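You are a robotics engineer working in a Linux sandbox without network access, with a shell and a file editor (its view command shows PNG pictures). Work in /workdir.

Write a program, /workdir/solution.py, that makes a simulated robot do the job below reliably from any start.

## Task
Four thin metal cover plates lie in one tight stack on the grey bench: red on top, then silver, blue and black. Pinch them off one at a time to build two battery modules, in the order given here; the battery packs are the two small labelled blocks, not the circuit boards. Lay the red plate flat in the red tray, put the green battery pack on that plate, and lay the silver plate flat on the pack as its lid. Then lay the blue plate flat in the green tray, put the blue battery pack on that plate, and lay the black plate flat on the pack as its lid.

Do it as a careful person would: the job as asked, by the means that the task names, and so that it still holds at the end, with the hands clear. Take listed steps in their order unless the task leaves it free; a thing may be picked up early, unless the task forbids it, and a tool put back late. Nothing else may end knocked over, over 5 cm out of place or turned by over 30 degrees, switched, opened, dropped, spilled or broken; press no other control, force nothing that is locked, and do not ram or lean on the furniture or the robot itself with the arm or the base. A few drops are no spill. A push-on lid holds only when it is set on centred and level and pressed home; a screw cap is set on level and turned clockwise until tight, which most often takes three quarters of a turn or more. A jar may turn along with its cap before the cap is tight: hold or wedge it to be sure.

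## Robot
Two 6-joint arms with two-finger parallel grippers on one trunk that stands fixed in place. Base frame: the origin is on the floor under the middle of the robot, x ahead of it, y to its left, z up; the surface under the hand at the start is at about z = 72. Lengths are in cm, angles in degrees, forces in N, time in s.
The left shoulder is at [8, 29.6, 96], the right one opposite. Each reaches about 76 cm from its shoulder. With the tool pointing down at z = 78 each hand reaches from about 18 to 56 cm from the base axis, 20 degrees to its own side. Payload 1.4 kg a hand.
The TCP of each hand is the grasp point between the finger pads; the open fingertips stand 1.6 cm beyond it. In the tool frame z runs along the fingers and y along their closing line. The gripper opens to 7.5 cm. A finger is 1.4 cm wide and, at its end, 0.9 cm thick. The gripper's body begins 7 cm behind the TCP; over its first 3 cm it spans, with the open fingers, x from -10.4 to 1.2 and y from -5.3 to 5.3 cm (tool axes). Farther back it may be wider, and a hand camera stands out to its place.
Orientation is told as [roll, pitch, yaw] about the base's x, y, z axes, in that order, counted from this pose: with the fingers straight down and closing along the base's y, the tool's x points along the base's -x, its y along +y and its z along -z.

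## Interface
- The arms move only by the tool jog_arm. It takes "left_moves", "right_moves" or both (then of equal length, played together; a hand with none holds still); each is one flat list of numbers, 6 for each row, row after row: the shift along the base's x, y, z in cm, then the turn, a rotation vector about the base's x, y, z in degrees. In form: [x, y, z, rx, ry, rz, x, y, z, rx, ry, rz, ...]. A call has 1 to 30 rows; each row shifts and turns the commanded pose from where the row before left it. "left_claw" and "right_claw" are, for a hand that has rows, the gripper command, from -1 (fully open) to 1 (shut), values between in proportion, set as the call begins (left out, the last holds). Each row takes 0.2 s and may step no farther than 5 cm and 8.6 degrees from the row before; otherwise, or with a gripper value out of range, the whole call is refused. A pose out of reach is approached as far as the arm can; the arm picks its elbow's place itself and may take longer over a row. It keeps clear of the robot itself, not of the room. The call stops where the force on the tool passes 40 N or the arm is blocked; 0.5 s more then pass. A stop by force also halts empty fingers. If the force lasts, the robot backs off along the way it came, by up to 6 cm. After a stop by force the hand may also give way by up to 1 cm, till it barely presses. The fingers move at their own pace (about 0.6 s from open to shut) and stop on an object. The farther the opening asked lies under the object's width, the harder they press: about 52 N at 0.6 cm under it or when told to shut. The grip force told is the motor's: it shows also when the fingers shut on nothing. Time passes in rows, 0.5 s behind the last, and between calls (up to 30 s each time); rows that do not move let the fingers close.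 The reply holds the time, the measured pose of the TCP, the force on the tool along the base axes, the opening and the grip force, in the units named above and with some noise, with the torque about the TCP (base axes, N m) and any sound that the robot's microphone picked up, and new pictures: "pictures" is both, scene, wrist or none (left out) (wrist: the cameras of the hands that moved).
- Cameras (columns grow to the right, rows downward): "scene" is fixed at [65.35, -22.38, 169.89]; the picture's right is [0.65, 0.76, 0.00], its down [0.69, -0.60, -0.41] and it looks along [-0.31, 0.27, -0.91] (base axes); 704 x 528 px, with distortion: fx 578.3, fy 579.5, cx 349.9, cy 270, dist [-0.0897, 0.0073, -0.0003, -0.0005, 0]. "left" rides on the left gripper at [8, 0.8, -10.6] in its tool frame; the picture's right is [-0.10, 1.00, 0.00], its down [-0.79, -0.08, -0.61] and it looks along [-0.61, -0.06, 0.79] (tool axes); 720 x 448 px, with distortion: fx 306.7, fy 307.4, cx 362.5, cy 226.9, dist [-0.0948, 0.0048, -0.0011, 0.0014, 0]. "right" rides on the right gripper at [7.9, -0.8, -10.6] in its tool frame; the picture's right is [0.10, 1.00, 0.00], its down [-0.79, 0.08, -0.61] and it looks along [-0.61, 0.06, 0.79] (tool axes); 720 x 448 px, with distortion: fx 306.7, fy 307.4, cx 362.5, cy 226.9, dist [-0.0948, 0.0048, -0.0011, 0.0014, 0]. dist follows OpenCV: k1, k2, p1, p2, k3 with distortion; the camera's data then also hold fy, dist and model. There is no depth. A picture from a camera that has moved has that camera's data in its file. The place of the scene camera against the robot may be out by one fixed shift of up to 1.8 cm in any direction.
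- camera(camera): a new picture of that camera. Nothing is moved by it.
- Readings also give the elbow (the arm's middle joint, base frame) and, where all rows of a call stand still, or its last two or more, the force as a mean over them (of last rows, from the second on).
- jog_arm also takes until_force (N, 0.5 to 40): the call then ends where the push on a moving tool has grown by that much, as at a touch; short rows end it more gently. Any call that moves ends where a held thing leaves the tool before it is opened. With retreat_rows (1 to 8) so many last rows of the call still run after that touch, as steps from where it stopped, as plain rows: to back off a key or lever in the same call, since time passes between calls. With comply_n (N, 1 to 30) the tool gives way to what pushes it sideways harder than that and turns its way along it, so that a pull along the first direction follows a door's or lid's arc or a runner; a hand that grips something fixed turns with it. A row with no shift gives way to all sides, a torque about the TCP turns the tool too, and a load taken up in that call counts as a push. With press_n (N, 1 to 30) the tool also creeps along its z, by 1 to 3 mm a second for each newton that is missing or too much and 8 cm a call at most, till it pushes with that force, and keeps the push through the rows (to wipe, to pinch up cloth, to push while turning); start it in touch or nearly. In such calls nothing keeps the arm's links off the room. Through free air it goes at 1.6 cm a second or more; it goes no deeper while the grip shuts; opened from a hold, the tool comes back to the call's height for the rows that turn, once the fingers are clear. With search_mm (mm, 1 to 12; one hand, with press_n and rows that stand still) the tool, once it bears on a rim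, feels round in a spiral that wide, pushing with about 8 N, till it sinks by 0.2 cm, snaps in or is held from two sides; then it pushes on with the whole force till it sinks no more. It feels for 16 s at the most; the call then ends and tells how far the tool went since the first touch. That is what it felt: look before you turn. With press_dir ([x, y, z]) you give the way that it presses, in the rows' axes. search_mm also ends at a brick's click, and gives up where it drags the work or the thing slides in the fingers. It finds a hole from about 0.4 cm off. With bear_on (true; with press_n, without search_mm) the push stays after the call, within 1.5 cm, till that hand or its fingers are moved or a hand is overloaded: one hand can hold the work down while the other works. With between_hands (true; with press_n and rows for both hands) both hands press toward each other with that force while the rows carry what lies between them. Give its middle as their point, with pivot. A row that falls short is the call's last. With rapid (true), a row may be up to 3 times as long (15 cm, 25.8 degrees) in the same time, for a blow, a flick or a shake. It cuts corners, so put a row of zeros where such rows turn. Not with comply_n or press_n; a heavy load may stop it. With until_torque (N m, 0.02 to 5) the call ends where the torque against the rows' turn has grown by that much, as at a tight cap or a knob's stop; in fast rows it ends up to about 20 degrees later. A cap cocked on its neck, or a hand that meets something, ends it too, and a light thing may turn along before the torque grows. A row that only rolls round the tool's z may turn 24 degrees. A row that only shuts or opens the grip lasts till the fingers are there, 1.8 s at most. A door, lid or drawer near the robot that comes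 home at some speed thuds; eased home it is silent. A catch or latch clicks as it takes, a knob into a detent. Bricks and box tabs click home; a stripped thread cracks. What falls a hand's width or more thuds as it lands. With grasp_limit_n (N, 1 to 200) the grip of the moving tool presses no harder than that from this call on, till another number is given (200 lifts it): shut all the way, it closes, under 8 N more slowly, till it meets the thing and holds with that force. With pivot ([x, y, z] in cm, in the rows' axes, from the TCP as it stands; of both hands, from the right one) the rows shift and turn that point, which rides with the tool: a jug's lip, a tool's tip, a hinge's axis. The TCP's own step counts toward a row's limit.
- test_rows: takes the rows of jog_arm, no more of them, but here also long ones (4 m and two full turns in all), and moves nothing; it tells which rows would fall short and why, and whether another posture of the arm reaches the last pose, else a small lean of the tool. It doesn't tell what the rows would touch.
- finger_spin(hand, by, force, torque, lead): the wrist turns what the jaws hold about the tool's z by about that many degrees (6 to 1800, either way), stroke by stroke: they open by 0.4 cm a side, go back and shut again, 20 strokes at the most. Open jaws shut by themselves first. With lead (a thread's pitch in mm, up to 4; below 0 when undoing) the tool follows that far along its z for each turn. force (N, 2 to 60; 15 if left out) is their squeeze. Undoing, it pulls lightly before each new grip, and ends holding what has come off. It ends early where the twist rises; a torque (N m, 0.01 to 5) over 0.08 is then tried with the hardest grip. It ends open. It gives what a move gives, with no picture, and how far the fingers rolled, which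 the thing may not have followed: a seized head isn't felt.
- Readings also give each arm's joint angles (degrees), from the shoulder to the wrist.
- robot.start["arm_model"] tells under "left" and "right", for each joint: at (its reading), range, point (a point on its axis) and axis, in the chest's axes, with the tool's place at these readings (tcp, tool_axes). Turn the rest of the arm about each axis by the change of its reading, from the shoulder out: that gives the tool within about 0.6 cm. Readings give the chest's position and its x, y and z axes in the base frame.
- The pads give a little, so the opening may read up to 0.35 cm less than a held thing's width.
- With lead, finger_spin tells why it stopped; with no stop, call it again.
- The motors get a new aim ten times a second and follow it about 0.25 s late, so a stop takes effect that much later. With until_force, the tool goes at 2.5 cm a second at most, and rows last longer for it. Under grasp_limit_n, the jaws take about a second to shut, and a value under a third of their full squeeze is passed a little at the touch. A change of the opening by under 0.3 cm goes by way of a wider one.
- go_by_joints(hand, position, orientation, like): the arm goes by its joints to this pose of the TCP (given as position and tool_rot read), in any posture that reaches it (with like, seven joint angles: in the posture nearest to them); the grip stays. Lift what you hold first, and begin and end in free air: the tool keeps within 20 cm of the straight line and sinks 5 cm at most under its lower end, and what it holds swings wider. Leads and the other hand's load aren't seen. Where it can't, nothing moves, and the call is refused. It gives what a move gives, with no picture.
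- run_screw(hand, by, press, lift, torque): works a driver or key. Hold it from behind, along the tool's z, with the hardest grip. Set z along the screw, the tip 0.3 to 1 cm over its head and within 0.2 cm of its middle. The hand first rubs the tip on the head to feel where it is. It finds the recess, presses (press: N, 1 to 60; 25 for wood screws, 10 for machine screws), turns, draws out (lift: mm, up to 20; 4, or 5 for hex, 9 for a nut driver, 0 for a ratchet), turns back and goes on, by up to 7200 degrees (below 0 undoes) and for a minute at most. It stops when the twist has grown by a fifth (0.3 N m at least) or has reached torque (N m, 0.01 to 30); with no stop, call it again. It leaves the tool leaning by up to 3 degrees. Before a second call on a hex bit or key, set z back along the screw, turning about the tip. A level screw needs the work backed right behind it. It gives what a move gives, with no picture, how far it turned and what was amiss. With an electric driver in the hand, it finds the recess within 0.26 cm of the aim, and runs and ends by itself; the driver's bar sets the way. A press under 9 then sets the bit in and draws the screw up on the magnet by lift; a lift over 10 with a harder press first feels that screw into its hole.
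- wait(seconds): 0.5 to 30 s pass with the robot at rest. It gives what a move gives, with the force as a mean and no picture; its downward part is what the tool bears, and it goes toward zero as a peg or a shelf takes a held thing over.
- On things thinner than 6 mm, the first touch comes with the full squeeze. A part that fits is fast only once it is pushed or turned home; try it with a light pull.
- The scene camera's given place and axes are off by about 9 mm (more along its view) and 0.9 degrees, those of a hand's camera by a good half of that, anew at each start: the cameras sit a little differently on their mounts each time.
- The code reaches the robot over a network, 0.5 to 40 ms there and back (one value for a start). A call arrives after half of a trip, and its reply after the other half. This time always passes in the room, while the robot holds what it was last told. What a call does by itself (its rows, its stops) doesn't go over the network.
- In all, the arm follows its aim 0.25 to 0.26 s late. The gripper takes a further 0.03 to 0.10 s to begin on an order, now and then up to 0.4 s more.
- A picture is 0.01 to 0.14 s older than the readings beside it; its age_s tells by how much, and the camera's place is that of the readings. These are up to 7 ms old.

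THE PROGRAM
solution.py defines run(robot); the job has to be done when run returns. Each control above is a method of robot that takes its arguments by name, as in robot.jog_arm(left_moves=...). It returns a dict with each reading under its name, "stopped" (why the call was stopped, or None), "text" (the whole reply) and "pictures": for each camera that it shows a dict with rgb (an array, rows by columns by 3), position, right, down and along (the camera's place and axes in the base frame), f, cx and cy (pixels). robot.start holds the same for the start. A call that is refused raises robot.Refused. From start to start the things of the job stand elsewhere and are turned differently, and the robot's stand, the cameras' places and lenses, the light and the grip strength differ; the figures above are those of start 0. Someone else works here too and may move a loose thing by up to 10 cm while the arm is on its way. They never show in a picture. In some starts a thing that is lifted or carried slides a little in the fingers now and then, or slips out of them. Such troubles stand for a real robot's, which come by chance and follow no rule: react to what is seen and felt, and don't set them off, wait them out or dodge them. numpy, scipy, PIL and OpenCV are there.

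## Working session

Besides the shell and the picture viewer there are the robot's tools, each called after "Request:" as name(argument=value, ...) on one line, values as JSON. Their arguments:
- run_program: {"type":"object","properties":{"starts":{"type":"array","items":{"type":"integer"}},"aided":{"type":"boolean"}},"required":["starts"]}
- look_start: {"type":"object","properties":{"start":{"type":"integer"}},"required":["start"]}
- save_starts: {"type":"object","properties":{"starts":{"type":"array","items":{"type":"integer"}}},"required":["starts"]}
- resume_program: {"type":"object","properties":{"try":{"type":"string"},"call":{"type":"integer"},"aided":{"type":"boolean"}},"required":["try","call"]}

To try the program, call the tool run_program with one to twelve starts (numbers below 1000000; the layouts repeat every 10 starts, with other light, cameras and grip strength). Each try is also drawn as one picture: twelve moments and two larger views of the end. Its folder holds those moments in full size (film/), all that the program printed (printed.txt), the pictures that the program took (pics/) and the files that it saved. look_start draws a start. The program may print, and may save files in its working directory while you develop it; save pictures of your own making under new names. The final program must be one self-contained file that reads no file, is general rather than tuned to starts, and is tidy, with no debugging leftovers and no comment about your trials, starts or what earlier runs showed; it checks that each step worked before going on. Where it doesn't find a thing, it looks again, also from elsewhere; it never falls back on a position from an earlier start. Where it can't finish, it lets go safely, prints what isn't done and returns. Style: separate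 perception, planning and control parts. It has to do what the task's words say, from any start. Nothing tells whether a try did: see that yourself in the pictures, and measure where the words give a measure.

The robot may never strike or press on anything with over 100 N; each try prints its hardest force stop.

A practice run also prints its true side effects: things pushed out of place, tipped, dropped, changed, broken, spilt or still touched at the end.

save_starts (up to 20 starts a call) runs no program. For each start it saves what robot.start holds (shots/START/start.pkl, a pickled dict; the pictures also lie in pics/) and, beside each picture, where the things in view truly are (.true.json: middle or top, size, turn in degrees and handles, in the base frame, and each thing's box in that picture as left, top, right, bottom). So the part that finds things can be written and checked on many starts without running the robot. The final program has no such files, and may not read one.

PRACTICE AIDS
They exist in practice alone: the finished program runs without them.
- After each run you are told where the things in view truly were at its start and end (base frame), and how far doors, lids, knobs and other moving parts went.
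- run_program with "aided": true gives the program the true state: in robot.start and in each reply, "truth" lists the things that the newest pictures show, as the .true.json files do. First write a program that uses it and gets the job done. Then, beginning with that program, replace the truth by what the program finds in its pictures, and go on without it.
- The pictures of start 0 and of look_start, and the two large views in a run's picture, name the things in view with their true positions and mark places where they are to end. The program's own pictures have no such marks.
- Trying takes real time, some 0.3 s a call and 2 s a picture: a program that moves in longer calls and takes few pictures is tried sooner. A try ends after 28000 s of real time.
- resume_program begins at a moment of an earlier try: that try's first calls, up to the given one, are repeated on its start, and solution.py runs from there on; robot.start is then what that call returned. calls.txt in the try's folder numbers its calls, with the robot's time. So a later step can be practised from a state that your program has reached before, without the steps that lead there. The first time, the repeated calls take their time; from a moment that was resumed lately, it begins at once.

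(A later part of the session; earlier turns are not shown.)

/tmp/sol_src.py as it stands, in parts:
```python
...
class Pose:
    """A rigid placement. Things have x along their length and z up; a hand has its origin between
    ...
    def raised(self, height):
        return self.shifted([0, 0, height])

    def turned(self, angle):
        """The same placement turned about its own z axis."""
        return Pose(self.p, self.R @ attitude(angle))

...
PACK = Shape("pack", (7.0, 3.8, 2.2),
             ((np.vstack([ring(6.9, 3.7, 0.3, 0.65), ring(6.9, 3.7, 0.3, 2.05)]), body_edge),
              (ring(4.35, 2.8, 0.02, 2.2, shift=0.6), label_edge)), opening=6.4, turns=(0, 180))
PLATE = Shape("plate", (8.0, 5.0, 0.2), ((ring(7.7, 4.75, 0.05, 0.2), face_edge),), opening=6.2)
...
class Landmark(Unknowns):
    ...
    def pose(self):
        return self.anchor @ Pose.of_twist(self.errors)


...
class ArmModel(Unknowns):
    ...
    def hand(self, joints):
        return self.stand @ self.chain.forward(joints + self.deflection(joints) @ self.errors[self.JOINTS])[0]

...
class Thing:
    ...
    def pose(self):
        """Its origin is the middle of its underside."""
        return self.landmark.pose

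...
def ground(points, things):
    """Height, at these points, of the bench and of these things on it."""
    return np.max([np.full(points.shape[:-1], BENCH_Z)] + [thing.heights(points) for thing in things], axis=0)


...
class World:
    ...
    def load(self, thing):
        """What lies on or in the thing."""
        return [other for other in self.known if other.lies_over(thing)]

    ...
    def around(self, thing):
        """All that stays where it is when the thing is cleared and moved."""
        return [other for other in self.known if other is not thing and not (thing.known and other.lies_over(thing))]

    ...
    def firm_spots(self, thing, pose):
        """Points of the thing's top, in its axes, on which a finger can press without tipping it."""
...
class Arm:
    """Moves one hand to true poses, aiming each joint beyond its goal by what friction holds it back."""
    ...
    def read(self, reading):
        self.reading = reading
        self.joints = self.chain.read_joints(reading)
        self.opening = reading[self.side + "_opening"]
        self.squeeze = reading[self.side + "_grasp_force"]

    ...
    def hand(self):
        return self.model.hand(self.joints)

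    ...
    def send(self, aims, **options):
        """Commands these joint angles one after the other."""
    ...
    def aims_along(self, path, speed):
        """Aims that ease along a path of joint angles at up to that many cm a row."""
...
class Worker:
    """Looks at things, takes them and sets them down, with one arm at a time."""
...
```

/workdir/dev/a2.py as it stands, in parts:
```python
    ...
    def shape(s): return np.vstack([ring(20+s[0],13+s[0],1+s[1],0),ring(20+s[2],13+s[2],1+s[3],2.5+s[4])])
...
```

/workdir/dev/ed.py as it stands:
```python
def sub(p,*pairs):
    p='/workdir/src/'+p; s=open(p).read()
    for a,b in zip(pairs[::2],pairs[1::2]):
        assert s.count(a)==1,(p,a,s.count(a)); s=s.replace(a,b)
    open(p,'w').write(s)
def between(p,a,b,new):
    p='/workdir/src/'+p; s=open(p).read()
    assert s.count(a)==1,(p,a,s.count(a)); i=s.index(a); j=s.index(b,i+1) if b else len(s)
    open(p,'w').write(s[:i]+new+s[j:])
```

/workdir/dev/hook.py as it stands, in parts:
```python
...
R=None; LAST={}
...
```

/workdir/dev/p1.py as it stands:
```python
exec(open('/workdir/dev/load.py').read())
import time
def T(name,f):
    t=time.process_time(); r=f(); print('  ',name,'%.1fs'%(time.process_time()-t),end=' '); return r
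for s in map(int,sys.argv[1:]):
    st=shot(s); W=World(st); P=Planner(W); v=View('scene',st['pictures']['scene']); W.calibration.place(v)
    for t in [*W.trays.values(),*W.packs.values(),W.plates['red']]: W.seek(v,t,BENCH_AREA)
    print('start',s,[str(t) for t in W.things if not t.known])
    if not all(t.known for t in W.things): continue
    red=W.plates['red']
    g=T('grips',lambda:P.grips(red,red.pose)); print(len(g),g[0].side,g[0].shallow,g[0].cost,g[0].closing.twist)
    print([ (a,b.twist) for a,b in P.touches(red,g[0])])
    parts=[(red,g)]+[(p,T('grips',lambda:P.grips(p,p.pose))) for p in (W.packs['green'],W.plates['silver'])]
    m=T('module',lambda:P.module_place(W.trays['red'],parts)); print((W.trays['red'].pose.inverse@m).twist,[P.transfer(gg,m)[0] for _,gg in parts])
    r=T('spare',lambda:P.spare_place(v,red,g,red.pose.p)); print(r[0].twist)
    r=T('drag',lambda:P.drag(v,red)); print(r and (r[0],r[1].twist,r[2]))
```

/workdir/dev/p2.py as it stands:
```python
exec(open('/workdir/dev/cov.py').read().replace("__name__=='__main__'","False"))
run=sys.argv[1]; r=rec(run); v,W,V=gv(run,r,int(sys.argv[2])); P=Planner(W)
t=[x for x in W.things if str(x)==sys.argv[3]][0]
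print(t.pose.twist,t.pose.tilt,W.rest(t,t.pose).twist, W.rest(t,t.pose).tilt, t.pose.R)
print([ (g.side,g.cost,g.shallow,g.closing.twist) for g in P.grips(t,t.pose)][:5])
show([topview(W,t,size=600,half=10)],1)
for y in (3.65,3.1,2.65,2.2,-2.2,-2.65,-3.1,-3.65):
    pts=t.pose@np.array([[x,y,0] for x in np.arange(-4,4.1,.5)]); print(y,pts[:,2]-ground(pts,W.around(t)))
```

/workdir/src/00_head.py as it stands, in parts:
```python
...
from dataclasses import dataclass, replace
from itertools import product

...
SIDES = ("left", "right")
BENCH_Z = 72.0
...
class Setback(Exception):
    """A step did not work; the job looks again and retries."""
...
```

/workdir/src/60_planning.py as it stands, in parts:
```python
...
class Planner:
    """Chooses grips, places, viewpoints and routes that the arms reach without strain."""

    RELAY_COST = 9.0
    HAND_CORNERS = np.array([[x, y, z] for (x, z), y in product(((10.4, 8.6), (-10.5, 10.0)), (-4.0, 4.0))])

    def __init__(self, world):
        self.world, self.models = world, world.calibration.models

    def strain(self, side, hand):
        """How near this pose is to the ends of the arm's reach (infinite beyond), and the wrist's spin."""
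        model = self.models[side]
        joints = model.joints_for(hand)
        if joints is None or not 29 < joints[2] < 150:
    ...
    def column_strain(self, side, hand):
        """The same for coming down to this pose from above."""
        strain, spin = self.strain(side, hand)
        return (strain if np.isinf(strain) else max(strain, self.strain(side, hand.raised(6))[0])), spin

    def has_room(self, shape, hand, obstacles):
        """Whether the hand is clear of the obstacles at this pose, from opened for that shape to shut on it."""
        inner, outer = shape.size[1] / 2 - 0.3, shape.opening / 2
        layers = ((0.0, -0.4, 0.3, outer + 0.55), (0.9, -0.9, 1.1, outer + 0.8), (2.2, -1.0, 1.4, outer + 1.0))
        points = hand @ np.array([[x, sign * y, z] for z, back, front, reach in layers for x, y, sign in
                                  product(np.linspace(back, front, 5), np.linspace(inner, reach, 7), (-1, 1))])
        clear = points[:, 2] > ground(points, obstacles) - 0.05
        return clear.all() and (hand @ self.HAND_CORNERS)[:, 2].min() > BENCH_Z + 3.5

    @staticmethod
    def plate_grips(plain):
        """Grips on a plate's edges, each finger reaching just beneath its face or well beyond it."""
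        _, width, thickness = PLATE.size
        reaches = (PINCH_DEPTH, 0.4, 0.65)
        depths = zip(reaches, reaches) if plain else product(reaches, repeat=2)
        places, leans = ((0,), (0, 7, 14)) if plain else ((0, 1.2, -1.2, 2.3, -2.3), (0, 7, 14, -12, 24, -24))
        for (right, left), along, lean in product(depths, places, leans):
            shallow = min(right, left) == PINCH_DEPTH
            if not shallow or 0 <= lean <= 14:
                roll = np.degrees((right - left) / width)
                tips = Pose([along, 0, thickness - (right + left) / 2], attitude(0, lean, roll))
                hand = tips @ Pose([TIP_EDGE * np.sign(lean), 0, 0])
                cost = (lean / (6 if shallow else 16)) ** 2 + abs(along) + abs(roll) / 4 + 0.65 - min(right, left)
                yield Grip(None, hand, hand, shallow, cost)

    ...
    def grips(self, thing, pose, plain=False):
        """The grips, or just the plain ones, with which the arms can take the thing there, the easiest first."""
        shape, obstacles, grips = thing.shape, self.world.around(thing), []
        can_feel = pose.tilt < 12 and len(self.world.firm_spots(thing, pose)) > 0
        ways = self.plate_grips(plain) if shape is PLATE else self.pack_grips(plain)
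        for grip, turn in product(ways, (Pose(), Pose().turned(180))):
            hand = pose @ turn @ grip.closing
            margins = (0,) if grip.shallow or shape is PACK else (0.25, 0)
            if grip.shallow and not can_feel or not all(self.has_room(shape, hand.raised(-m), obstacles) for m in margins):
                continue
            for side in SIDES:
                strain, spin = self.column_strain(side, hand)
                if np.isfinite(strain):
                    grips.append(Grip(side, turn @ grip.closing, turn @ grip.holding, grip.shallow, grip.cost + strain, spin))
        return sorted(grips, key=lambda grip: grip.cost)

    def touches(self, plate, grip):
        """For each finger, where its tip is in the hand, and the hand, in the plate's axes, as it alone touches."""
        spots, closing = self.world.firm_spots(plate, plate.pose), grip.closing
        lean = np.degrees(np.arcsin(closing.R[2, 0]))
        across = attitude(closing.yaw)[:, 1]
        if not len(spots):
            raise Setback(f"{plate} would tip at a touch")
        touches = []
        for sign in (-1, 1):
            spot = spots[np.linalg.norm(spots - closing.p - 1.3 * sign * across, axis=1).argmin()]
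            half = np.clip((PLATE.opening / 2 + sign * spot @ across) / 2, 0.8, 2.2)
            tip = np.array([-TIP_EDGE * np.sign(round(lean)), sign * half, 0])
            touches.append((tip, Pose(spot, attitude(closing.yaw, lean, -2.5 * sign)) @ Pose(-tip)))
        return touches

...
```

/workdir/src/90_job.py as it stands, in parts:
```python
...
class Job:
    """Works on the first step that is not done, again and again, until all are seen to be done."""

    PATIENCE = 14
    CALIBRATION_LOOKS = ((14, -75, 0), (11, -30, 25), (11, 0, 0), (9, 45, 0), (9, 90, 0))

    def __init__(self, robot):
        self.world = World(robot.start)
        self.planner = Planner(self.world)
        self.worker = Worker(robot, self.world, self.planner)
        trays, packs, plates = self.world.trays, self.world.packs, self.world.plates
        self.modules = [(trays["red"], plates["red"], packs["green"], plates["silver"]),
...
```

View /workdir/pics/a.png

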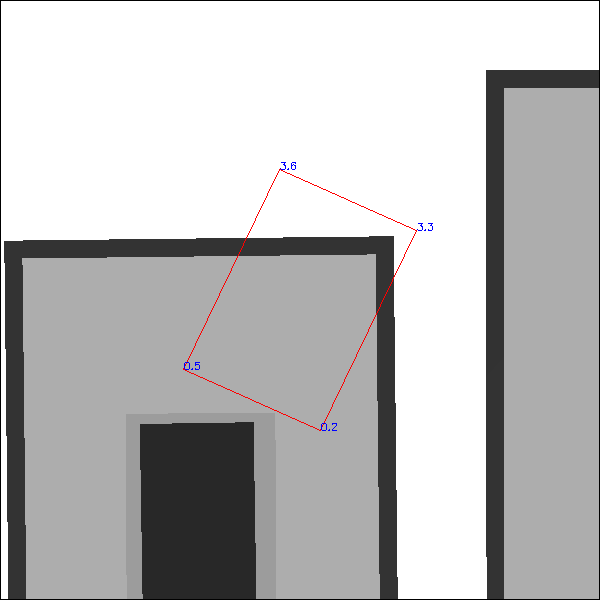

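```bash
cd /workdir; python3 - <<'E'
exec(open('dev/ed.py').read())
between('60_planning.py','    def has_room(','    @staticmethod\n    def plate_grips','''    def has_room(self, shape, hands, obstacles):
        """Whether the hand clears the obstacles at each pose, from opened for that shape to shut on it."""
        inner, outer = shape.size[1] / 2 - 0.3, shape.opening / 2
        fingers = [[x, sign * y, z] for z, back, front, thickness in self.FINGER_SECTIONS for x, y, sign in
                   product(np.linspace(back, front, 5), np.linspace(inner, outer + thickness, 7), (-1, 1))]
        fingers = np.array(fingers)
        points = np.array([hand @ fingers for hand in hands])
        lowest = np.array([(hand @ self.HAND_CORNERS)[:, 2].min() for hand in hands])
        return (points[..., 2] > ground(points, obstacles) - 0.05).all(1) & (lowest > BENCH_Z + 3.5)

''')
sub('60_planning.py','''    RELAY_COST = 9.0
''','''    RELAY_COST = 9.0
    FINGER_SECTIONS = ((0.0, -0.4, 0.3, 0.55), (0.9, -0.9, 1.1, 0.8), (2.2, -1.0, 1.4, 1.0), (3.6, -1.1, 1.8, 1.3))
''',
'((0, 1.2, -1.2, 2.3, -2.3), (0, 7, 14, -12, 24, -24))','(np.linspace(-3.2, 3.2, 9), (0, 7, 14, -12, 24, -24))')
between('60_planning.py','        shape, obstacles, grips = thing.shape','    def touches(','''        shape, grips = thing.shape, []
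        can_feel = pose.tilt < 12 and len(self.world.firm_spots(thing, pose)) > 0
        ways = [replace(grip, closing=turn @ grip.closing, holding=turn @ grip.holding)
                for grip in (self.plate_grips if shape is PLATE else self.pack_grips)(plain)
                for turn in (Pose(), Pose().turned(180)) if can_feel or not grip.shallow]
        deepest = [(pose @ grip.closing).raised(0 if grip.shallow or shape is PACK else -0.25) for grip in ways]
        for grip, side in product(compress(ways, self.has_room(shape, deepest, self.world.around(thing))), SIDES):
            strain, spin = self.column_strain(side, pose @ grip.closing)
            if np.isfinite(strain):
                grips.append(replace(grip, side=side, cost=grip.cost + strain, spin=spin))
        return sorted(grips, key=lambda grip: grip.cost)

''')
sub('00_head.py','from itertools import product','from itertools import compress, product')
E
python3 dev/p2.py 016_start5 28 'the silver plate' | sed -n 4p; python3 dev/p1.py 0 | grep -v '^\[(array'
cat > dev/drop.py <<'E'


# ---- dev: forced drops ----
_DROP=dict(rng=None,count=Counter(),w=None)
DROP_P={'plate':0.65,'pack':0.45}
_follow=Arm.follow; _go=Worker.go
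def _go2(w,side,hand):
    _DROP['w']=w; return _go(w,side,hand)
Worker.go=_go2
def _follow2(arm,path):
    w=_DROP['w']
    if _DROP['rng'] is None: _DROP['rng']=np.random.default_rng(int(R.start['pictures']['scene']['rgb'].sum())+DROP_SEED)
    rng=_DROP['rng']
    if w and w.load and arm.holds and _DROP['count'][w.load.thing]<2 and rng.random()<DROP_P[w.load.thing.shape.name]:
        _DROP['count'][w.load.thing]+=1
        aims=arm.aims_along(path,speed=4.5); k=max(1,int(len(aims)*rng.uniform(0.12,1.0)))
        arm.send(aims[:k])
        claw=1-2*(w.load.thing.shape.size[1]+1.5)/7.5
        arm.send(aims[k:k+2] or aims[-1:],**{arm.side+'_claw':claw})
        raise Setback('FORCED DROP of %s at n%d %s'%(w.load.thing,R.n,arm.hand.p))
    return _follow(arm,path)
Arm.follow=_follow2
DROP_SEED=0
E
sed -i 's/PATIENCE = 14/PATIENCE = 16/' src/90_job.py; ./build.sh dev/rec.py dev/hook.py dev/drop.py
```

```text
[('left', np.float64(3.2), False, array([ -3.2 ,   0.  ,  -0.45,   0.  ,   0.  , 180.  ])), ('right', np.float64(3.2), False, array([ -3.2 ,   0.  ,  -0.45,   0.  ,   0.  , 180.  ])), ('left', np.float64(3.3914062500000006), False, array([ -3.45,   0.  ,  -0.42,  10.99,  -0.  , 179.66])), ('right', np.float64(3.3914062500000006), False, array([ -3.45,   0.  ,  -0.42,  10.99,  -0.  , 179.66])), ('left', np.float64(3.45), False, array([ -3.2,   0. ,  -0.2,   0. ,   0. , 180. ]))]
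start 0 []
   grips 0.4s 54 right True 0.55 [0.  0.  0.1 0.  0.  0. ]
   grips 0.1s    grips 0.3s    module 2.2s [  2.   -0.    0.4  -0.   -0.  135. ] [np.float64(0.5676608745528786), np.float64(0.17330183426800808), np.float64(0.5675608565651566)]
   spare 0.7s [ 33. -27.  72.   0.   0.  90.]
   drag 4.0s ('right', array([  0.01,  -1.2 ,   0.2 ,   0.  ,   0.  , -89.73]), array([ 1.5, -0. ,  0. ]))
built
```

Request:
run_program(starts=[5,10,11,12], aided=true)

```text
start 5: the program ran to its end; ended at 2133 s after 1172 calls; force stops 0; side effects: none; picture: runs/017_start5/film.png
truly, at the start (base frame, cm): aluminium plate middle [44.0, -27.0, 72.7], turned -90.0 degrees; red rework tray middle [36.2, 2.9, 73.2], turned 1.0 degrees; battery pack middle [33.4, 20.8, 73.1], turned 143.0 degrees; aluminium plate middle [44.0, -27.0, 72.5], turned -90.0 degrees; aluminium plate middle [44.0, -27.0, 72.3], turned -90.0 degrees; green pass tray middle [42.0, -13.0, 73.2], turned 0.0 degrees; battery pack middle [50.4, 22.6, 73.1], turned -68.0 degrees; aluminium plate middle [44.0, -27.0, 72.1], turned -90.0 degrees; inspect button middle [65.0, 37.0, 78.7], slid to -0.0 (shut 0.0, open 0.4); test button middle [59.2, -44.0, 77.2], slid to -0.0 (shut 0.0, open 0.4); flash button middle [59.2, -49.0, 77.2], slid to -0.0 (shut 0.0, open 0.4); engrave button middle [65.0, 45.0, 78.7], slid to -0.0 (shut 0.0, open 0.4); reset button middle [73.0, 34.5, 78.7], slid to -0.0 (shut 0.0, open 0.4); circuit board middle [58.0, -27.0, 72.9], turned -86.0 degrees
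truly, at the end (base frame, cm): aluminium plate middle [37.7, 1.8, 72.5], turned -5.0 degrees; red rework tray middle [36.1, 2.2, 73.2], turned 1.0 degrees; aluminium plate middle [38.0, 2.0, 74.9], turned -5.0 degrees; aluminium plate middle [37.9, -13.0, 72.5], turned -91.0 degrees; green pass tray middle [42.3, -13.0, 73.2], turned 0.0 degrees; battery pack middle [37.9, -13.2, 73.7], turned 179.0 degrees; aluminium plate middle [37.9, -12.6, 74.9], turned -90.0 degrees; flash button middle [59.2, -49.0, 77.2], slid to -0.0 (shut 0.0, open 0.4); engrave button middle [65.0, 45.0, 78.7], slid to -0.0 (shut 0.0, open 0.4); main switch middle [65.0, 55.0, 79.1], turned to 0.0 degrees (shut 0.0, open 90.0); inspect button middle [65.0, 37.0, 78.7], slid to -0.0 (shut 0.0, open 0.4); circuit board middle [58.9, -27.1, 72.9], turned -90.0 degrees; tester lid clamp middle [67.1, -61.8, 81.7], turned to 90.0 degrees (shut 0.0, open 90.0); hex key middle [65.5, -31.0, 72.2], turned -85.0 degrees; tester lid middle [72.8, -52.0, 80.0], turned to -0.0 degrees (shut 0.0, open 100.0)
truly, parts that move: inspect button slides from 0 (shut) to 4 (open) mm: -0 at the start, -0 to -0 on the way, -0 at the end; test button slides from 0 (shut) to 4 (open) mm: -0 at the start, -0 to -0 on the way, -0 at the end; flash button slides from 0 (shut) to 4 (open) mm: -0 at the start, -0 to -0 on the way, -0 at the end; engrave button slides from 0 (shut) to 4 (open) mm: -0 at the start, -0 to -0 on the way, -0 at the end; reset button slides from 0 (shut) to 4 (open) mm: -0 at the start, -0 to -0 on the way, -0 at the end; main switch turns from 0 (shut) to 90 (open) degrees: 0 at the start, 0 to 0 on the way, 0 at the end; tester lid clamp turns from 0 (shut) to 90 (open) degrees: 90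 at the start, 90 to 90 on the way, 90 at the end; tester lid turns from 0 (shut) to 100 (open) degrees: -0 at the start, -0 to -0 on the way, -0 at the end
FORCED DROP of the green pack at n75 [39.08  2.7  76.86]
the fingers did not close well on the green pack
the fingers did not close well on the green pack
DRAG the green pack n102 t189 [ 41.82   5.7   72.53   2.99   0.7  174.54]
the red plate has been disturbed
ASIDE the green pack False
FORCED DROP of the green pack at n155 [41.95  9.78 76.47]
ASIDE the green pack False
the red plate does not feel as it looks
the red plate does not feel as it looks
FORCED DROP of the red plate at n250 [38.58  1.85 76.35]
the right arm stopped: stopped in row 9 (right hand): the held thing left the tool; the commanded pose is now the measured one
the right arm stopped: stopped in row 11 (right hand): the held thing left the tool; the commanded pose is now the measured one
the right hand does not settle
DRAG the silver plate n422 t767 [ 48.62 -24.66  72.23   5.2    5.9  104.14]
the fingers did not close well on the silver plate
the right hand does not settle
the right hand does not settle
FORCED DROP of the silver plate at n593 [ 52.5  -19.03  76.32]
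DRAG the silver plate n599 t1092 [ 51.3  -23.1   73.66  10.76 -18.56 113.56]
the blue plate has moved
the fingers did not close well on the blue plate
the fingers did not close well on the blue plate
the black plate did not stay behind
the black plate did not stay behind
the black plate did not stay behind
the fingers did not close well on the blue plate
the fingers did not close well on the blue plate
the fingers did not close well on the blue plate
the blue plate has moved
DRAG the blue plate n908 t1606 [ 42.7  -28.24  72.28  -3.09  -4.25  91.05]
the right hand does not settle
the blue plate has moved
the fingers did not close well on the blue plate
the black plate has moved
FORCED DROP of the black plate at n1110 [ 47.71 -13.85  76.63]
end n1172 t2133 cpu 321

start 10: the program ran to its end; ended at 490 s after 213 calls; force stops 0; side effects: none; picture: runs/017_start10/film.png
truly, at the start (base frame, cm): aluminium plate middle [44.0, -27.0, 72.7], turned -90.0 degrees; red rework tray middle [46.4, 4.5, 73.2], turned 173.0 degrees; battery pack middle [43.0, 22.5, 73.1], turned -158.0 degrees; aluminium plate middle [44.0, -27.0, 72.5], turned -90.0 degrees; aluminium plate middle [44.0, -27.0, 72.3], turned -90.0 degrees; green pass tray middle [42.0, -13.0, 73.2], turned 0.0 degrees; battery pack middle [56.1, 25.4, 73.1], turned -132.0 degrees; aluminium plate middle [44.0, -27.0, 72.1], turned -90.0 degrees; circuit board middle [58.0, -27.0, 72.9], turned -86.0 degrees; inspect button middle [65.0, 37.0, 78.7], slid to -0.0 (shut 0.0, open 0.4)
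truly, at the end (base frame, cm): aluminium plate middle [43.8, 3.0, 72.1], turned 71.0 degrees; red rework tray middle [57.8, 5.2, 73.2], turned 174.0 degrees; battery pack middle [43.0, 22.5, 73.1], turned -158.0 degrees; aluminium plate middle [44.6, -27.0, 72.5], turned -88.0 degrees; aluminium plate middle [44.6, -27.0, 72.3], turned -88.0 degrees; green pass tray middle [42.0, -13.6, 73.2], turned 0.0 degrees; battery pack middle [56.1, 25.4, 73.1], turned -132.0 degrees; aluminium plate middle [44.5, -27.0, 72.1], turned -89.0 degrees; flash button middle [59.2, -49.0, 77.2], slid to -0.0 (shut 0.0, open 0.4); test button middle [59.2, -44.0, 77.2], slid to -0.0 (shut 0.0, open 0.4); engrave button middle [65.0, 45.0, 78.7], slid to -0.0 (shut 0.0, open 0.4); main switch middle [65.0, 55.0, 79.1], turned to 0.0 degrees (shut 0.0, open 90.0); inspect button middle [65.0, 37.0, 78.7], slid to -0.0 (shut 0.0, open 0.4); circuit board middle [58.0, -27.0, 72.9], turned -86.0 degrees; tester lid clamp middle [67.1, -61.8, 81.7], turned to 90.0 degrees (shut 0.0, open 90.0); hex key middle [65.5, -31.0, 72.2], turned -85.0 degrees
truly, parts that move: inspect button slides from 0 (shut) to 4 (open) mm: -0 at the start, -0 to -0 on the way, -0 at the end; engrave button slides from 0 (shut) to 4 (open) mm: -0 at the start, -0 to -0 on the way, -0 at the end; main switch turns from 0 (shut) to 90 (open) degrees: 0 at the start, 0 to 0 on the way, 0 at the end; flash button slides from 0 (shut) to 4 (open) mm: -0 at the start, -0 to -0 on the way, -0 at the end; test button slides from 0 (shut) to 4 (open) mm: -0 at the start, -0 to -0 on the way, -0 at the end; tester lid clamp turns from 0 (shut) to 90 (open) degrees: 90 at the start, 90 to 90 on the way, 90 at the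 end; reset button slides from 0 (shut) to 4 (open) mm: -0 at the start, -0 to -0 on the way, -0 at the end; kitchen scale tare button slides from 0 (shut) to 2 (open) mm: -0 at the start, -0 to -0 on the way, -0 at the end
solution.py:1127: RuntimeWarning: invalid value encountered in scalar subtract
  direct, grip = self.transfer(grips, goal, min(self.RELAY_COST, lowest - cost))
solution.py:1128: RuntimeWarning: invalid value encountered in scalar add
  cost += direct
the right arm stopped: stopped in row 3 (right hand): the held thing left the tool; the commanded pose is now the measured one
ASIDE the red plate True
FORCED DROP of the red plate at n92 [40.25 -0.85 76.12]
DRAG the red plate n98 t217 [43.95 -3.86 72.    0.   -0.01 -1.11]
DRAG the red plate n117 t263 [39.81 -2.5  72.   -0.01  0.   -0.66]
DRAG the red plate n136 t307 [39.85 -2.53 72.   -0.01  0.01 -0.79]
DRAG the red plate n156 t354 [40.46 -2.31 72.   -0.01  0.01 -0.77]
FORCED DROP of the red plate at n202 [49.44  3.96 76.38]
Not done: the red plate on the red tray.
Not done: the green pack on the red plate.
Not done: the silver plate on the green pack.
Not done: the blue plate on the green tray.
Not done: the blue pack on the blue plate.
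Not done: the black plate on the blue pack.
end n213 t490 cpu 101

start 11: the program ran to its end; ended at 569 s after 389 calls; force stops 0; side effects: none; picture: runs/017_start11/film.png
truly, at the start (base frame, cm): aluminium plate middle [44.0, -27.0, 72.7], turned -90.0 degrees; red rework tray middle [33.6, 4.8, 73.2], turned -2.0 degrees; battery pack middle [47.9, 22.4, 73.1], turned 20.0 degrees; aluminium plate middle [44.0, -27.0, 72.5], turned -90.0 degrees; aluminium plate middle [44.0, -27.0, 72.3], turned -90.0 degrees; green pass tray middle [42.0, -13.0, 73.2], turned 0.0 degrees; battery pack middle [53.3, 5.0, 73.1], turned 2.0 degrees; aluminium plate middle [44.0, -27.0, 72.1], turned -90.0 degrees; circuit board middle [58.0, -27.0, 72.9], turned -86.0 degrees; inspect button middle [65.0, 37.0, 78.7], slid to -0.0 (shut 0.0, open 0.4); hex key middle [65.5, -31.0, 72.2], turned -85.0 degrees; test button middle [59.2, -44.0, 77.2], slid to -0.0 (shut 0.0, open 0.4); flash button middle [59.2, -49.0, 77.2], slid to -0.0 (shut 0.0, open 0.4); reset button middle [73.0, 34.5, 78.7], slid to -0.0 (shut 0.0, open 0.4); engrave button middle [65.0, 45.0, 78.7], slid to -0.0 (shut 0.0, open 0.4)
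truly, at the end (base frame, cm): aluminium plate middle [46.4, -0.5, 72.1], turned -89.0 degrees; red rework tray middle [33.3, 4.8, 73.2], turned -3.0 degrees; battery pack middle [47.9, 22.4, 73.1], turned 20.0 degrees; aluminium plate middle [44.0, -27.0, 72.5], turned -90.0 degrees; aluminium plate middle [44.0, -27.0, 72.3], turned -90.0 degrees; green pass tray middle [42.0, -13.0, 73.2], turned 0.0 degrees; battery pack middle [53.3, 5.0, 73.1], turned 2.0 degrees; aluminium plate middle [44.0, -27.0, 72.1], turned -90.0 degrees; flash button middle [59.2, -49.0, 77.2], slid to -0.0 (shut 0.0, open 0.4); test button middle [59.2, -44.0, 77.2], slid to -0.0 (shut 0.0, open 0.4); engrave button middle [65.0, 45.0, 78.7], slid to -0.0 (shut 0.0, open 0.4); main switch middle [65.0, 55.0, 79.1], turned to 0.0 degrees (shut 0.0, open 90.0); inspect button middle [65.0, 37.0, 78.7], slid to -0.0 (shut 0.0, open 0.4); circuit board middle [58.0, -27.0, 72.9], turned -86.0 degrees; tester lid clamp middle [67.1, -61.8, 81.7], turned to 90.0 degrees (shut 0.0, open 90.0); hex key middle [65.5, -31.0, 72.2], turned -85.0 degrees
truly, parts that move: inspect button slides from 0 (shut) to 4 (open) mm: -0 at the start, -0 to -0 on the way, -0 at the end; test button slides from 0 (shut) to 4 (open) mm: -0 at the start, -0 to -0 on the way, -0 at the end; flash button slides from 0 (shut) to 4 (open) mm: -0 at the start, -0 to -0 on the way, -0 at the end; reset button slides from 0 (shut) to 4 (open) mm: -0 at the start, -0 to -0 on the way, -0 at the end; engrave button slides from 0 (shut) to 4 (open) mm: -0 at the start, -0 to -0 on the way, -0 at the end; main switch turns from 0 (shut) to 90 (open) degrees: 0 at the start, 0 to 0 on the way, 0 at the end; tester lid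 clamp turns from 0 (shut) to 90 (open) degrees: 90 at the start, 90 to 90 on the way, 90 at the end; tester lid turns from 0 (shut) to 100 (open) degrees: -0 at the start, -0 to -0 on the way, -0 at the end
FORCED DROP of the red plate at n53 [40.78  3.41 76.04]
the red plate does not feel as it looks
the red plate does not feel as it looks
the red plate does not feel as it looks
the red plate does not feel as it looks
the red plate does not feel as it looks
the red plate does not feel as it looks
the red plate does not feel as it looks
the red plate does not feel as it looks
the red plate does not feel as it looks
the red plate does not feel as it looks
the red plate does not feel as it looks
the red plate does not feel as it looks
Not done: the red plate on the red tray.
Not done: the green pack on the red plate.
Not done: the silver plate on the green pack.
Not done: the blue plate on the green tray.
Not done: the blue pack on the blue plate.
Not done: the black plate on the blue pack.
end n389 t569 cpu 85

start 12: the program ran to its end; ended at 1282 s after 656 calls; force stops 0; side effects: none; picture: runs/017_start12/film.png
truly, at the start (base frame, cm): aluminium plate middle [49.0, -27.0, 72.7], turned -90.0 degrees; red rework tray middle [42.8, 13.1, 73.2], turned 45.0 degrees; battery pack middle [42.9, 29.4, 73.1], turned 86.0 degrees; aluminium plate middle [49.0, -27.0, 72.5], turned -90.0 degrees; aluminium plate middle [49.0, -27.0, 72.3], turned -90.0 degrees; green pass tray middle [47.0, -13.0, 73.2], turned 0.0 degrees; battery pack middle [65.0, 20.9, 73.1], turned -110.0 degrees; aluminium plate middle [49.0, -27.0, 72.1], turned -90.0 degrees; flash button middle [64.2, -49.0, 77.2], slid to -0.0 (shut 0.0, open 0.4); test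 button middle [64.2, -44.0, 77.2], slid to -0.0 (shut 0.0, open 0.4); tester lid clamp middle [72.1, -61.8, 81.7], turned to 90.0 degrees (shut 0.0, open 90.0); circuit board middle [63.0, -27.0, 72.9], turned -86.0 degrees; hex key middle [70.5, -31.0, 72.2], turned -85.0 degrees; tester lid middle [77.8, -52.0, 80.0], turned to -0.0 degrees (shut 0.0, open 100.0)
truly, at the end (base frame, cm): aluminium plate middle [40.0, 7.8, 72.5], turned -47.0 degrees; red rework tray middle [42.0, 12.0, 73.2], turned 44.0 degrees; aluminium plate middle [39.7, 7.4, 74.9], turned -47.0 degrees; aluminium plate middle [45.0, -12.7, 72.5], turned -90.0 degrees; green pass tray middle [47.3, -13.1, 73.2], turned 0.0 degrees; battery pack middle [44.8, -12.6, 73.7], turned -179.0 degrees; aluminium plate middle [44.5, -12.4, 74.9], turned -89.0 degrees; flash button middle [64.2, -49.0, 77.2], slid to -0.0 (shut 0.0, open 0.4); test button middle [64.2, -44.0, 77.2], slid to -0.0 (shut 0.0, open 0.4); engrave button middle [70.0, 45.0, 78.7], slid to -0.0 (shut 0.0, open 0.4); main switch middle [70.0, 55.0, 79.1], turned to 0.0 degrees (shut 0.0, open 90.0); inspect button middle [70.0, 37.0, 78.7], slid to -0.0 (shut 0.0, open 0.4); circuit board middle [63.0, -27.0, 72.9], turned -86.0 degrees
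truly, parts that move: flash button slides from 0 (shut) to 4 (open) mm: -0 at the start, -0 to -0 on the way, -0 at the end; test button slides from 0 (shut) to 4 (open) mm: -0 at the start, -0 to -0 on the way, -0 at the end; tester lid clamp turns from 0 (shut) to 90 (open) degrees: 90 at the start, 90 to 90 on the way, 90 at the end; tester lid turns from 0 (shut) to 100 (open) degrees: -0 at the start, -0 to -0 on the way, -0 at the end; engrave button slides from 0 (shut) to 4 (open) mm: -0 at the start, -0 to -0 on the way, -0 at the end; main switch turns from 0 (shut) to 90 (open) degrees: 0 at the start, 0 to 0 on the way, 0 at the end; inspect button slides from 0 (shut) to 4 (open) mm: -0 at the start, -0 to -0 on the way, -0 at the end; reset button slides from 0 (shut) to 4 (open) mm: -0 at the start, -0 to -0 on the way, -0 at the end
FORCED DROP of the red plate at n61 [ 53.25 -12.42  76.75]
FORCED DROP of the red plate at n81 [40.46  8.32 75.46]
the left hand does not settle
DRAG the red plate n116 t266 [ 40.53   7.81  73.54 -18.72   5.64 122.38]
the red plate has moved
DRAG the red plate n123 t281 [ 39.53   7.74  72.4   -0.04   0.03 135.01]
FORCED DROP of the green pack at n151 [44.66  8.63 77.27]
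FORCED DROP of the green pack at n168 [43.37  7.62 77.18]
the left arm stopped: stopped in row 6 (left hand): the held thing left the tool; the commanded pose is now the measured one
DRAG the green pack n190 t398 [ 43.63  11.32  72.48   1.4    3.07 121.78]
FORCED DROP of the silver plate at n258 [ 52.02 -12.47  76.91]
FORCED DROP of the silver plate at n277 [42.06  4.9  75.17]
the right hand does not settle
DRAG the silver plate n325 t664 [ 46.06   0.95  72.08   6.01   2.71 126.58]
the right arm stopped: stopped in row 6 (right hand): the held thing left the tool; the commanded pose is now the measured one
the left arm stopped: stopped in row 9 (left hand): the held thing left the tool; the commanded pose is now the measured one
FORCED DROP of the blue pack at n446 [ 44.96 -15.58  77.27]
FORCED DROP of the blue pack at n467 [ 44.88 -10.02  75.65]
the left hand lost its load
the right arm stopped: stopped in row 7 (right hand): the held thing left the tool; the commanded pose is now the measured one
end n656 t1282 cpu 238
```

```bash
cd /workdir; sed -n '20,200p' runs/017_start10/out.txt | cut -c1-190
```

```text
 TAKE the red plate n27 t68 right shallow cost 5.3 [ -3.2    0.    -0.17   0.     9.9  179.73]
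  look v11 right n30 t89 cpu 0.1
    track the red plate True vis 1.00 sup 1.00 sur 0 err [-0.18  0.02  0.  ] yaw 0 tilt 0/0
  look v12 right n32 t91 cpu 0.1
    track the red plate True vis 1.00 sup 1.00 sur 2 err [-0.19  0.12  0.  ] yaw 0 tilt 0/0
    give 0.03
    give 0.05
  look v13 right n44 t106 cpu 0.1
    track the red plate True vis 0.95 sup 1.00 sur 1 err [-0.21  0.11  0.  ] yaw 0 tilt 0/0
  felt -0.08 deeper 0.00 [ 0.   -0.01 -0.08  0.34  0.   -0.  ]
  pinch True n53 t127 [ 0.08 -0.18  0.04 -0.5   0.12 -0.15] 4.89 10.2
   STOP 54 stopped in row 3 (right hand): the held thing left the tool; the commanded pose is now the measured one
the right arm stopped: stopped in row 3 (right hand): the held thing left the tool; the commanded pose is now the measured one
  let go n54 t129 
 FIND the red plate n55 [ 34.57  53.57 -39.67 -20.67]
  look v14 right n60 t139 cpu 0.2
    seek the red plate True cpu 0.8 merit 1.00 vis 1.00 at [ 44.31 -26.88  72.6 ] err [-0.3   0.02 -0.  ] yaw 0 tilt 0/0
  look v15 right n62 t142 cpu 0.2
    track the red plate True vis 1.00 sup 1.00 sur 1 err [-0.24 -0.01 -0.  ] yaw 0 tilt 0/0
  module cpu 15.8 [ 4.3  0.   0.4  0.  -0.  75. ]
ASIDE the red plate True
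  look v16 scene n64 t163 cpu 0.1
  spare cpu 3.7 [39.  0. 72.  0.  0.  0.]
 TAKE the red plate n64 t163 right shallow cost 0.6 [  0.    0.    0.1   0.    0.  180. ]
  look v17 right n67 t171 cpu 0.1
    track the red plate False vis 1.00 sup 0.60 sur 0 err [-0.24 -0.01 -0.  ] yaw 0 tilt 0/0
    seek the red plate True cpu 1.3 merit 1.00 vis 1.00 at [ 44.35 -26.59  72.6 ] err [-0.24  0.32 -0.  ] yaw 0 tilt 0/0
  look v18 right n69 t174 cpu 0.1
    track the red plate True vis 1.00 sup 1.00 sur 1 err [-0.24  0.32 -0.  ] yaw 0 tilt 0/0
    give 0.06
    give 0.07
  look v19 right n83 t190 cpu 0.1
    track the red plate True vis 0.89 sup 1.00 sur 1 err [-0.16  0.3  -0.  ] yaw 0 tilt 0/0
  felt -0.09 deeper 0.00 [ 0.    0.   -0.09 -0.12 -0.    0.  ]
  pinch True n87 t199 [ 0.05 -0.02 -0.02  0.02 -0.04  0.07] 4.93 14.4
  look v20 right n90 t202 cpu 0.1
FORCED DROP of the red plate at n92 [40.25 -0.85 76.12]
  let go n92 t207 [ 1.21 -0.85  4.13 -0.24  0.24 -3.5 ]
 FIND the red plate n93 [ 30.75  49.75 -10.35   8.65]
  look v21 right n96 t211 cpu 0.4
    seek the red plate True cpu 1.1 merit 0.87 vis 0.63 at [43.83 -3.84 72.  ] err [-0.46 -0.05  0.  ] yaw -0 tilt 0/0
  look v22 right n98 t217 cpu 0.2
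    track the red plate True vis 0.63 sup 1.00 sur 1 err [-0.35 -0.06 -0.  ] yaw -0 tilt 0/0
DRAG the red plate n98 t217 [43.95 -3.86 72.    0.   -0.01 -1.11]
  look v23 scene n101 t226 cpu 0.1
  dragplan cpu 2.0 ('left', array([-2.7 ,  0.92,  0.2 ,  0.  ,  0.01, 31.11]), array([-4.7 ,  1.71,  0.  ]))
  look v24 left n104 t235 cpu 0.2
    track the red plate True vis 0.78 sup 1.00 sur 2 err [-0.5   0.02 -0.  ] yaw -0 tilt 0/0
  look v25 left n106 t237 cpu 0.2
    track the red plate True vis 0.65 sup 1.00 sur 1 err [-0.5   0.03 -0.  ] yaw -0 tilt 0/0
    give 0.02
 FIND the red plate n111 [35.1  43.1  -6.06  1.94]
  look v26 right n115 t260 cpu 0.3
    seek the red plate True cpu 0.9 merit 1.00 vis 1.00 at [39.76 -2.41 72.  ] err [-0.34  0.1   0.  ] yaw 0 tilt 0/0
  look v27 right n117 t263 cpu 0.3
    track the red plate True vis 1.00 sup 1.00 sur 4 err [-0.29 -0.    0.  ] yaw 0 tilt 0/0
DRAG the red plate n117 t263 [39.81 -2.5  72.   -0.01  0.   -0.66]
  look v28 scene n119 t269 cpu 0.1
  dragplan cpu 2.8 ('left', array([ 2.7 ,  1.02,  0.2 ,  0.01, -0.  , 30.66]), array([ 1.41,  0.51, -0.  ]))
  look v29 left n122 t278 cpu 0.3
    track the red plate True vis 1.00 sup 1.00 sur 1 err [-0.33  0.02  0.01] yaw 0 tilt 0/0
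  look v30 left n124 t280 cpu 0.1
    track the red plate True vis 0.89 sup 0.99 sur 0 err [-0.32  0.03  0.  ] yaw 0 tilt 0/0
    give 0.07
 FIND the red plate n129 [37.19 45.19 -5.96  2.04]
    track the red tray True vis 0.39 sup 0.69 sur 4 err [-1.11 -0.02  0.06] yaw -1 tilt 0/0
  look v31 right n134 t304 cpu 0.3
    seek the red plate True cpu 0.7 merit 1.00 vis 1.00 at [39.78 -2.45 72.  ] err [-0.31  0.05  0.  ] yaw 0 tilt 0/0
    track the red tray False vis 0.84 sup 0.54 sur 1 err [-1.1  -0.02  0.06] yaw -1 tilt 0/0
    seek the red tray True cpu 0.4 merit 0.93 vis 0.81 at [56.88  4.81 72.  ] err [-0.25 -0.08  0.05] yaw -1 tilt 0/0
  look v32 right n136 t307 cpu 0.5
    track the red plate True vis 1.00 sup 1.00 sur 3 err [-0.25 -0.03  0.  ] yaw 0 tilt 0/0
DRAG the red plate n136 t307 [39.85 -2.53 72.   -0.01  0.01 -0.79]
  look v33 scene n138 t314 cpu 0.1
  dragplan cpu 2.8 ('left', array([ 2.7 ,  1.03,  0.2 ,  0.  , -0.01, 30.79]), array([ 1.41,  0.51, -0.  ]))
  look v34 left n141 t323 cpu 0.3
    track the red plate True vis 1.00 sup 1.00 sur 1 err [-0.29 -0.    0.  ] yaw 0 tilt 0/0
  look v35 left n143 t325 cpu 0.1
    track the red plate True vis 0.89 sup 1.00 sur 0 err [-0.31  0.01  0.  ] yaw 0 tilt 0/0
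    give 0.02
 FIND the red plate n149 [37.2  45.2  -5.97  2.03]
  look v36 right n154 t350 cpu 0.3
    seek the red plate True cpu 0.9 merit 1.00 vis 1.00 at [40.36 -2.25 72.  ] err [-0.33  0.05  0.  ] yaw 0 tilt 0/0
  look v37 right n156 t354 cpu 0.3
    track the red plate True vis 1.00 sup 1.00 sur 2 err [-0.24 -0.01  0.  ] yaw 0 tilt 0/0
DRAG the red plate n156 t354 [40.46 -2.31 72.   -0.01  0.01 -0.77]
  look v38 scene n158 t360 cpu 0.1
  dragplan cpu 3.0 ('left', array([ 2.7 ,  1.03,  0.2 ,  0.  , -0.01, 30.77]), array([ 1.41,  0.51, -0.  ]))
  look v39 left n161 t369 cpu 0.3
    track the red plate True vis 1.00 sup 1.00 sur 0 err [-0.26 -0.01  0.01] yaw 0 tilt 0/0
  look v40 left n163 t372 cpu 0.1
    track the red plate True vis 0.88 sup 1.00 sur 0 err [-0.25  0.01  0.01] yaw 0 tilt 0/0
    give 0.04
 FIND the red plate n169 [37.86 45.86 -5.78  2.22]
  look v41 right n174 t396 cpu 0.3
    seek the red plate True cpu 0.8 merit 1.00 vis 1.00 at [40.97 -2.19 72.  ] err [-0.32  0.01  0.  ] yaw 0 tilt 0/0
  look v42 right n176 t400 cpu 0.3
    track the red plate True vis 1.00 sup 1.00 sur 2 err [-0.22 -0.04  0.  ] yaw 0 tilt 0/0
  module cpu 8.0 [ 4.3  0.   0.4 -0.  -0.  90. ]
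 TAKE the red plate n176 t400 left shallow cost 0.6 [0.  0.  0.1 0.  0.  0. ]
  look v43 left n180 t422 cpu 0.7
    track the red plate True vis 1.00 sup 1.00 sur 1 err [-0.23 -0.07  0.  ] yaw 0 tilt 0/0
  look v44 left n182 t425 cpu 0.7
    track the red plate True vis 1.00 sup 1.00 sur 1 err [-0.24 -0.07 -0.  ] yaw 0 tilt 0/0
    give 0.00
    give 0.03
    track the green tray False vis 0.45 sup 0.25 sur 0 err [-0.26  0.54  0.04] yaw -0 tilt 0/0
    seek the green tray False cpu 0.2 merit 0.33 vis 0.61 at [ 46.99 -13.51  72.  ] 
  look v45 left n194 t440 cpu 0.6
    track the red plate True vis 0.89 sup 1.00 sur 1 err [-0.25 -0.08 -0.  ] yaw 0 tilt 0/0
  felt -0.24 deeper 0.00 [ 0.    0.   -0.24 -0.41  0.   -0.  ]
  pinch True n196 t445 [-0.08 -0.   -0.    0.04  0.36  0.43] 4.91 14.9
FORCED DROP of the red plate at n202 [49.44  3.96 76.38]
  let go n202 t454 [10.4   3.96  4.39  0.14  0.23 58.08]
 FIND the red plate n203 [39.94 58.94 -5.54 13.46]
    track the green tray False vis 0.30 sup 0.48 sur 0 err [-0.24  0.63  0.04] yaw -0 tilt 0/0
    seek the green tray False cpu 0.2  
  look v46 right n208 t469 cpu 0.5
    seek the red plate True cpu 1.2 merit 0.97 vis 0.90 at [43.54  2.99 72.  ] err [-0.26 -0.01 -0.  ] yaw -0 tilt 0/0
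    track the green tray False vis 0.31 sup 0.29 sur 2 err [-0.23  0.62  0.04] yaw -0 tilt 0/0
    seek the green tray False cpu 0.2 merit 0.04 vis 0.73 at [48.15 -9.64 72.  ] 
  look v47 left n212 t484 cpu 0.6
    track the red plate True vis 1.00 sup 1.00 sur 5 err [-0.07 -0.15  0.01] yaw -0 tilt 0/0
Not done: the red plate on the red tray.
Not done: the green pack on the red plate.
Not done: the silver plate on the green pack.
Not done: the blue plate on the green tray.
Not done: the blue pack on the blue plate.
Not done: the black plate on the blue pack.
end n213 t490 cpu 101
```

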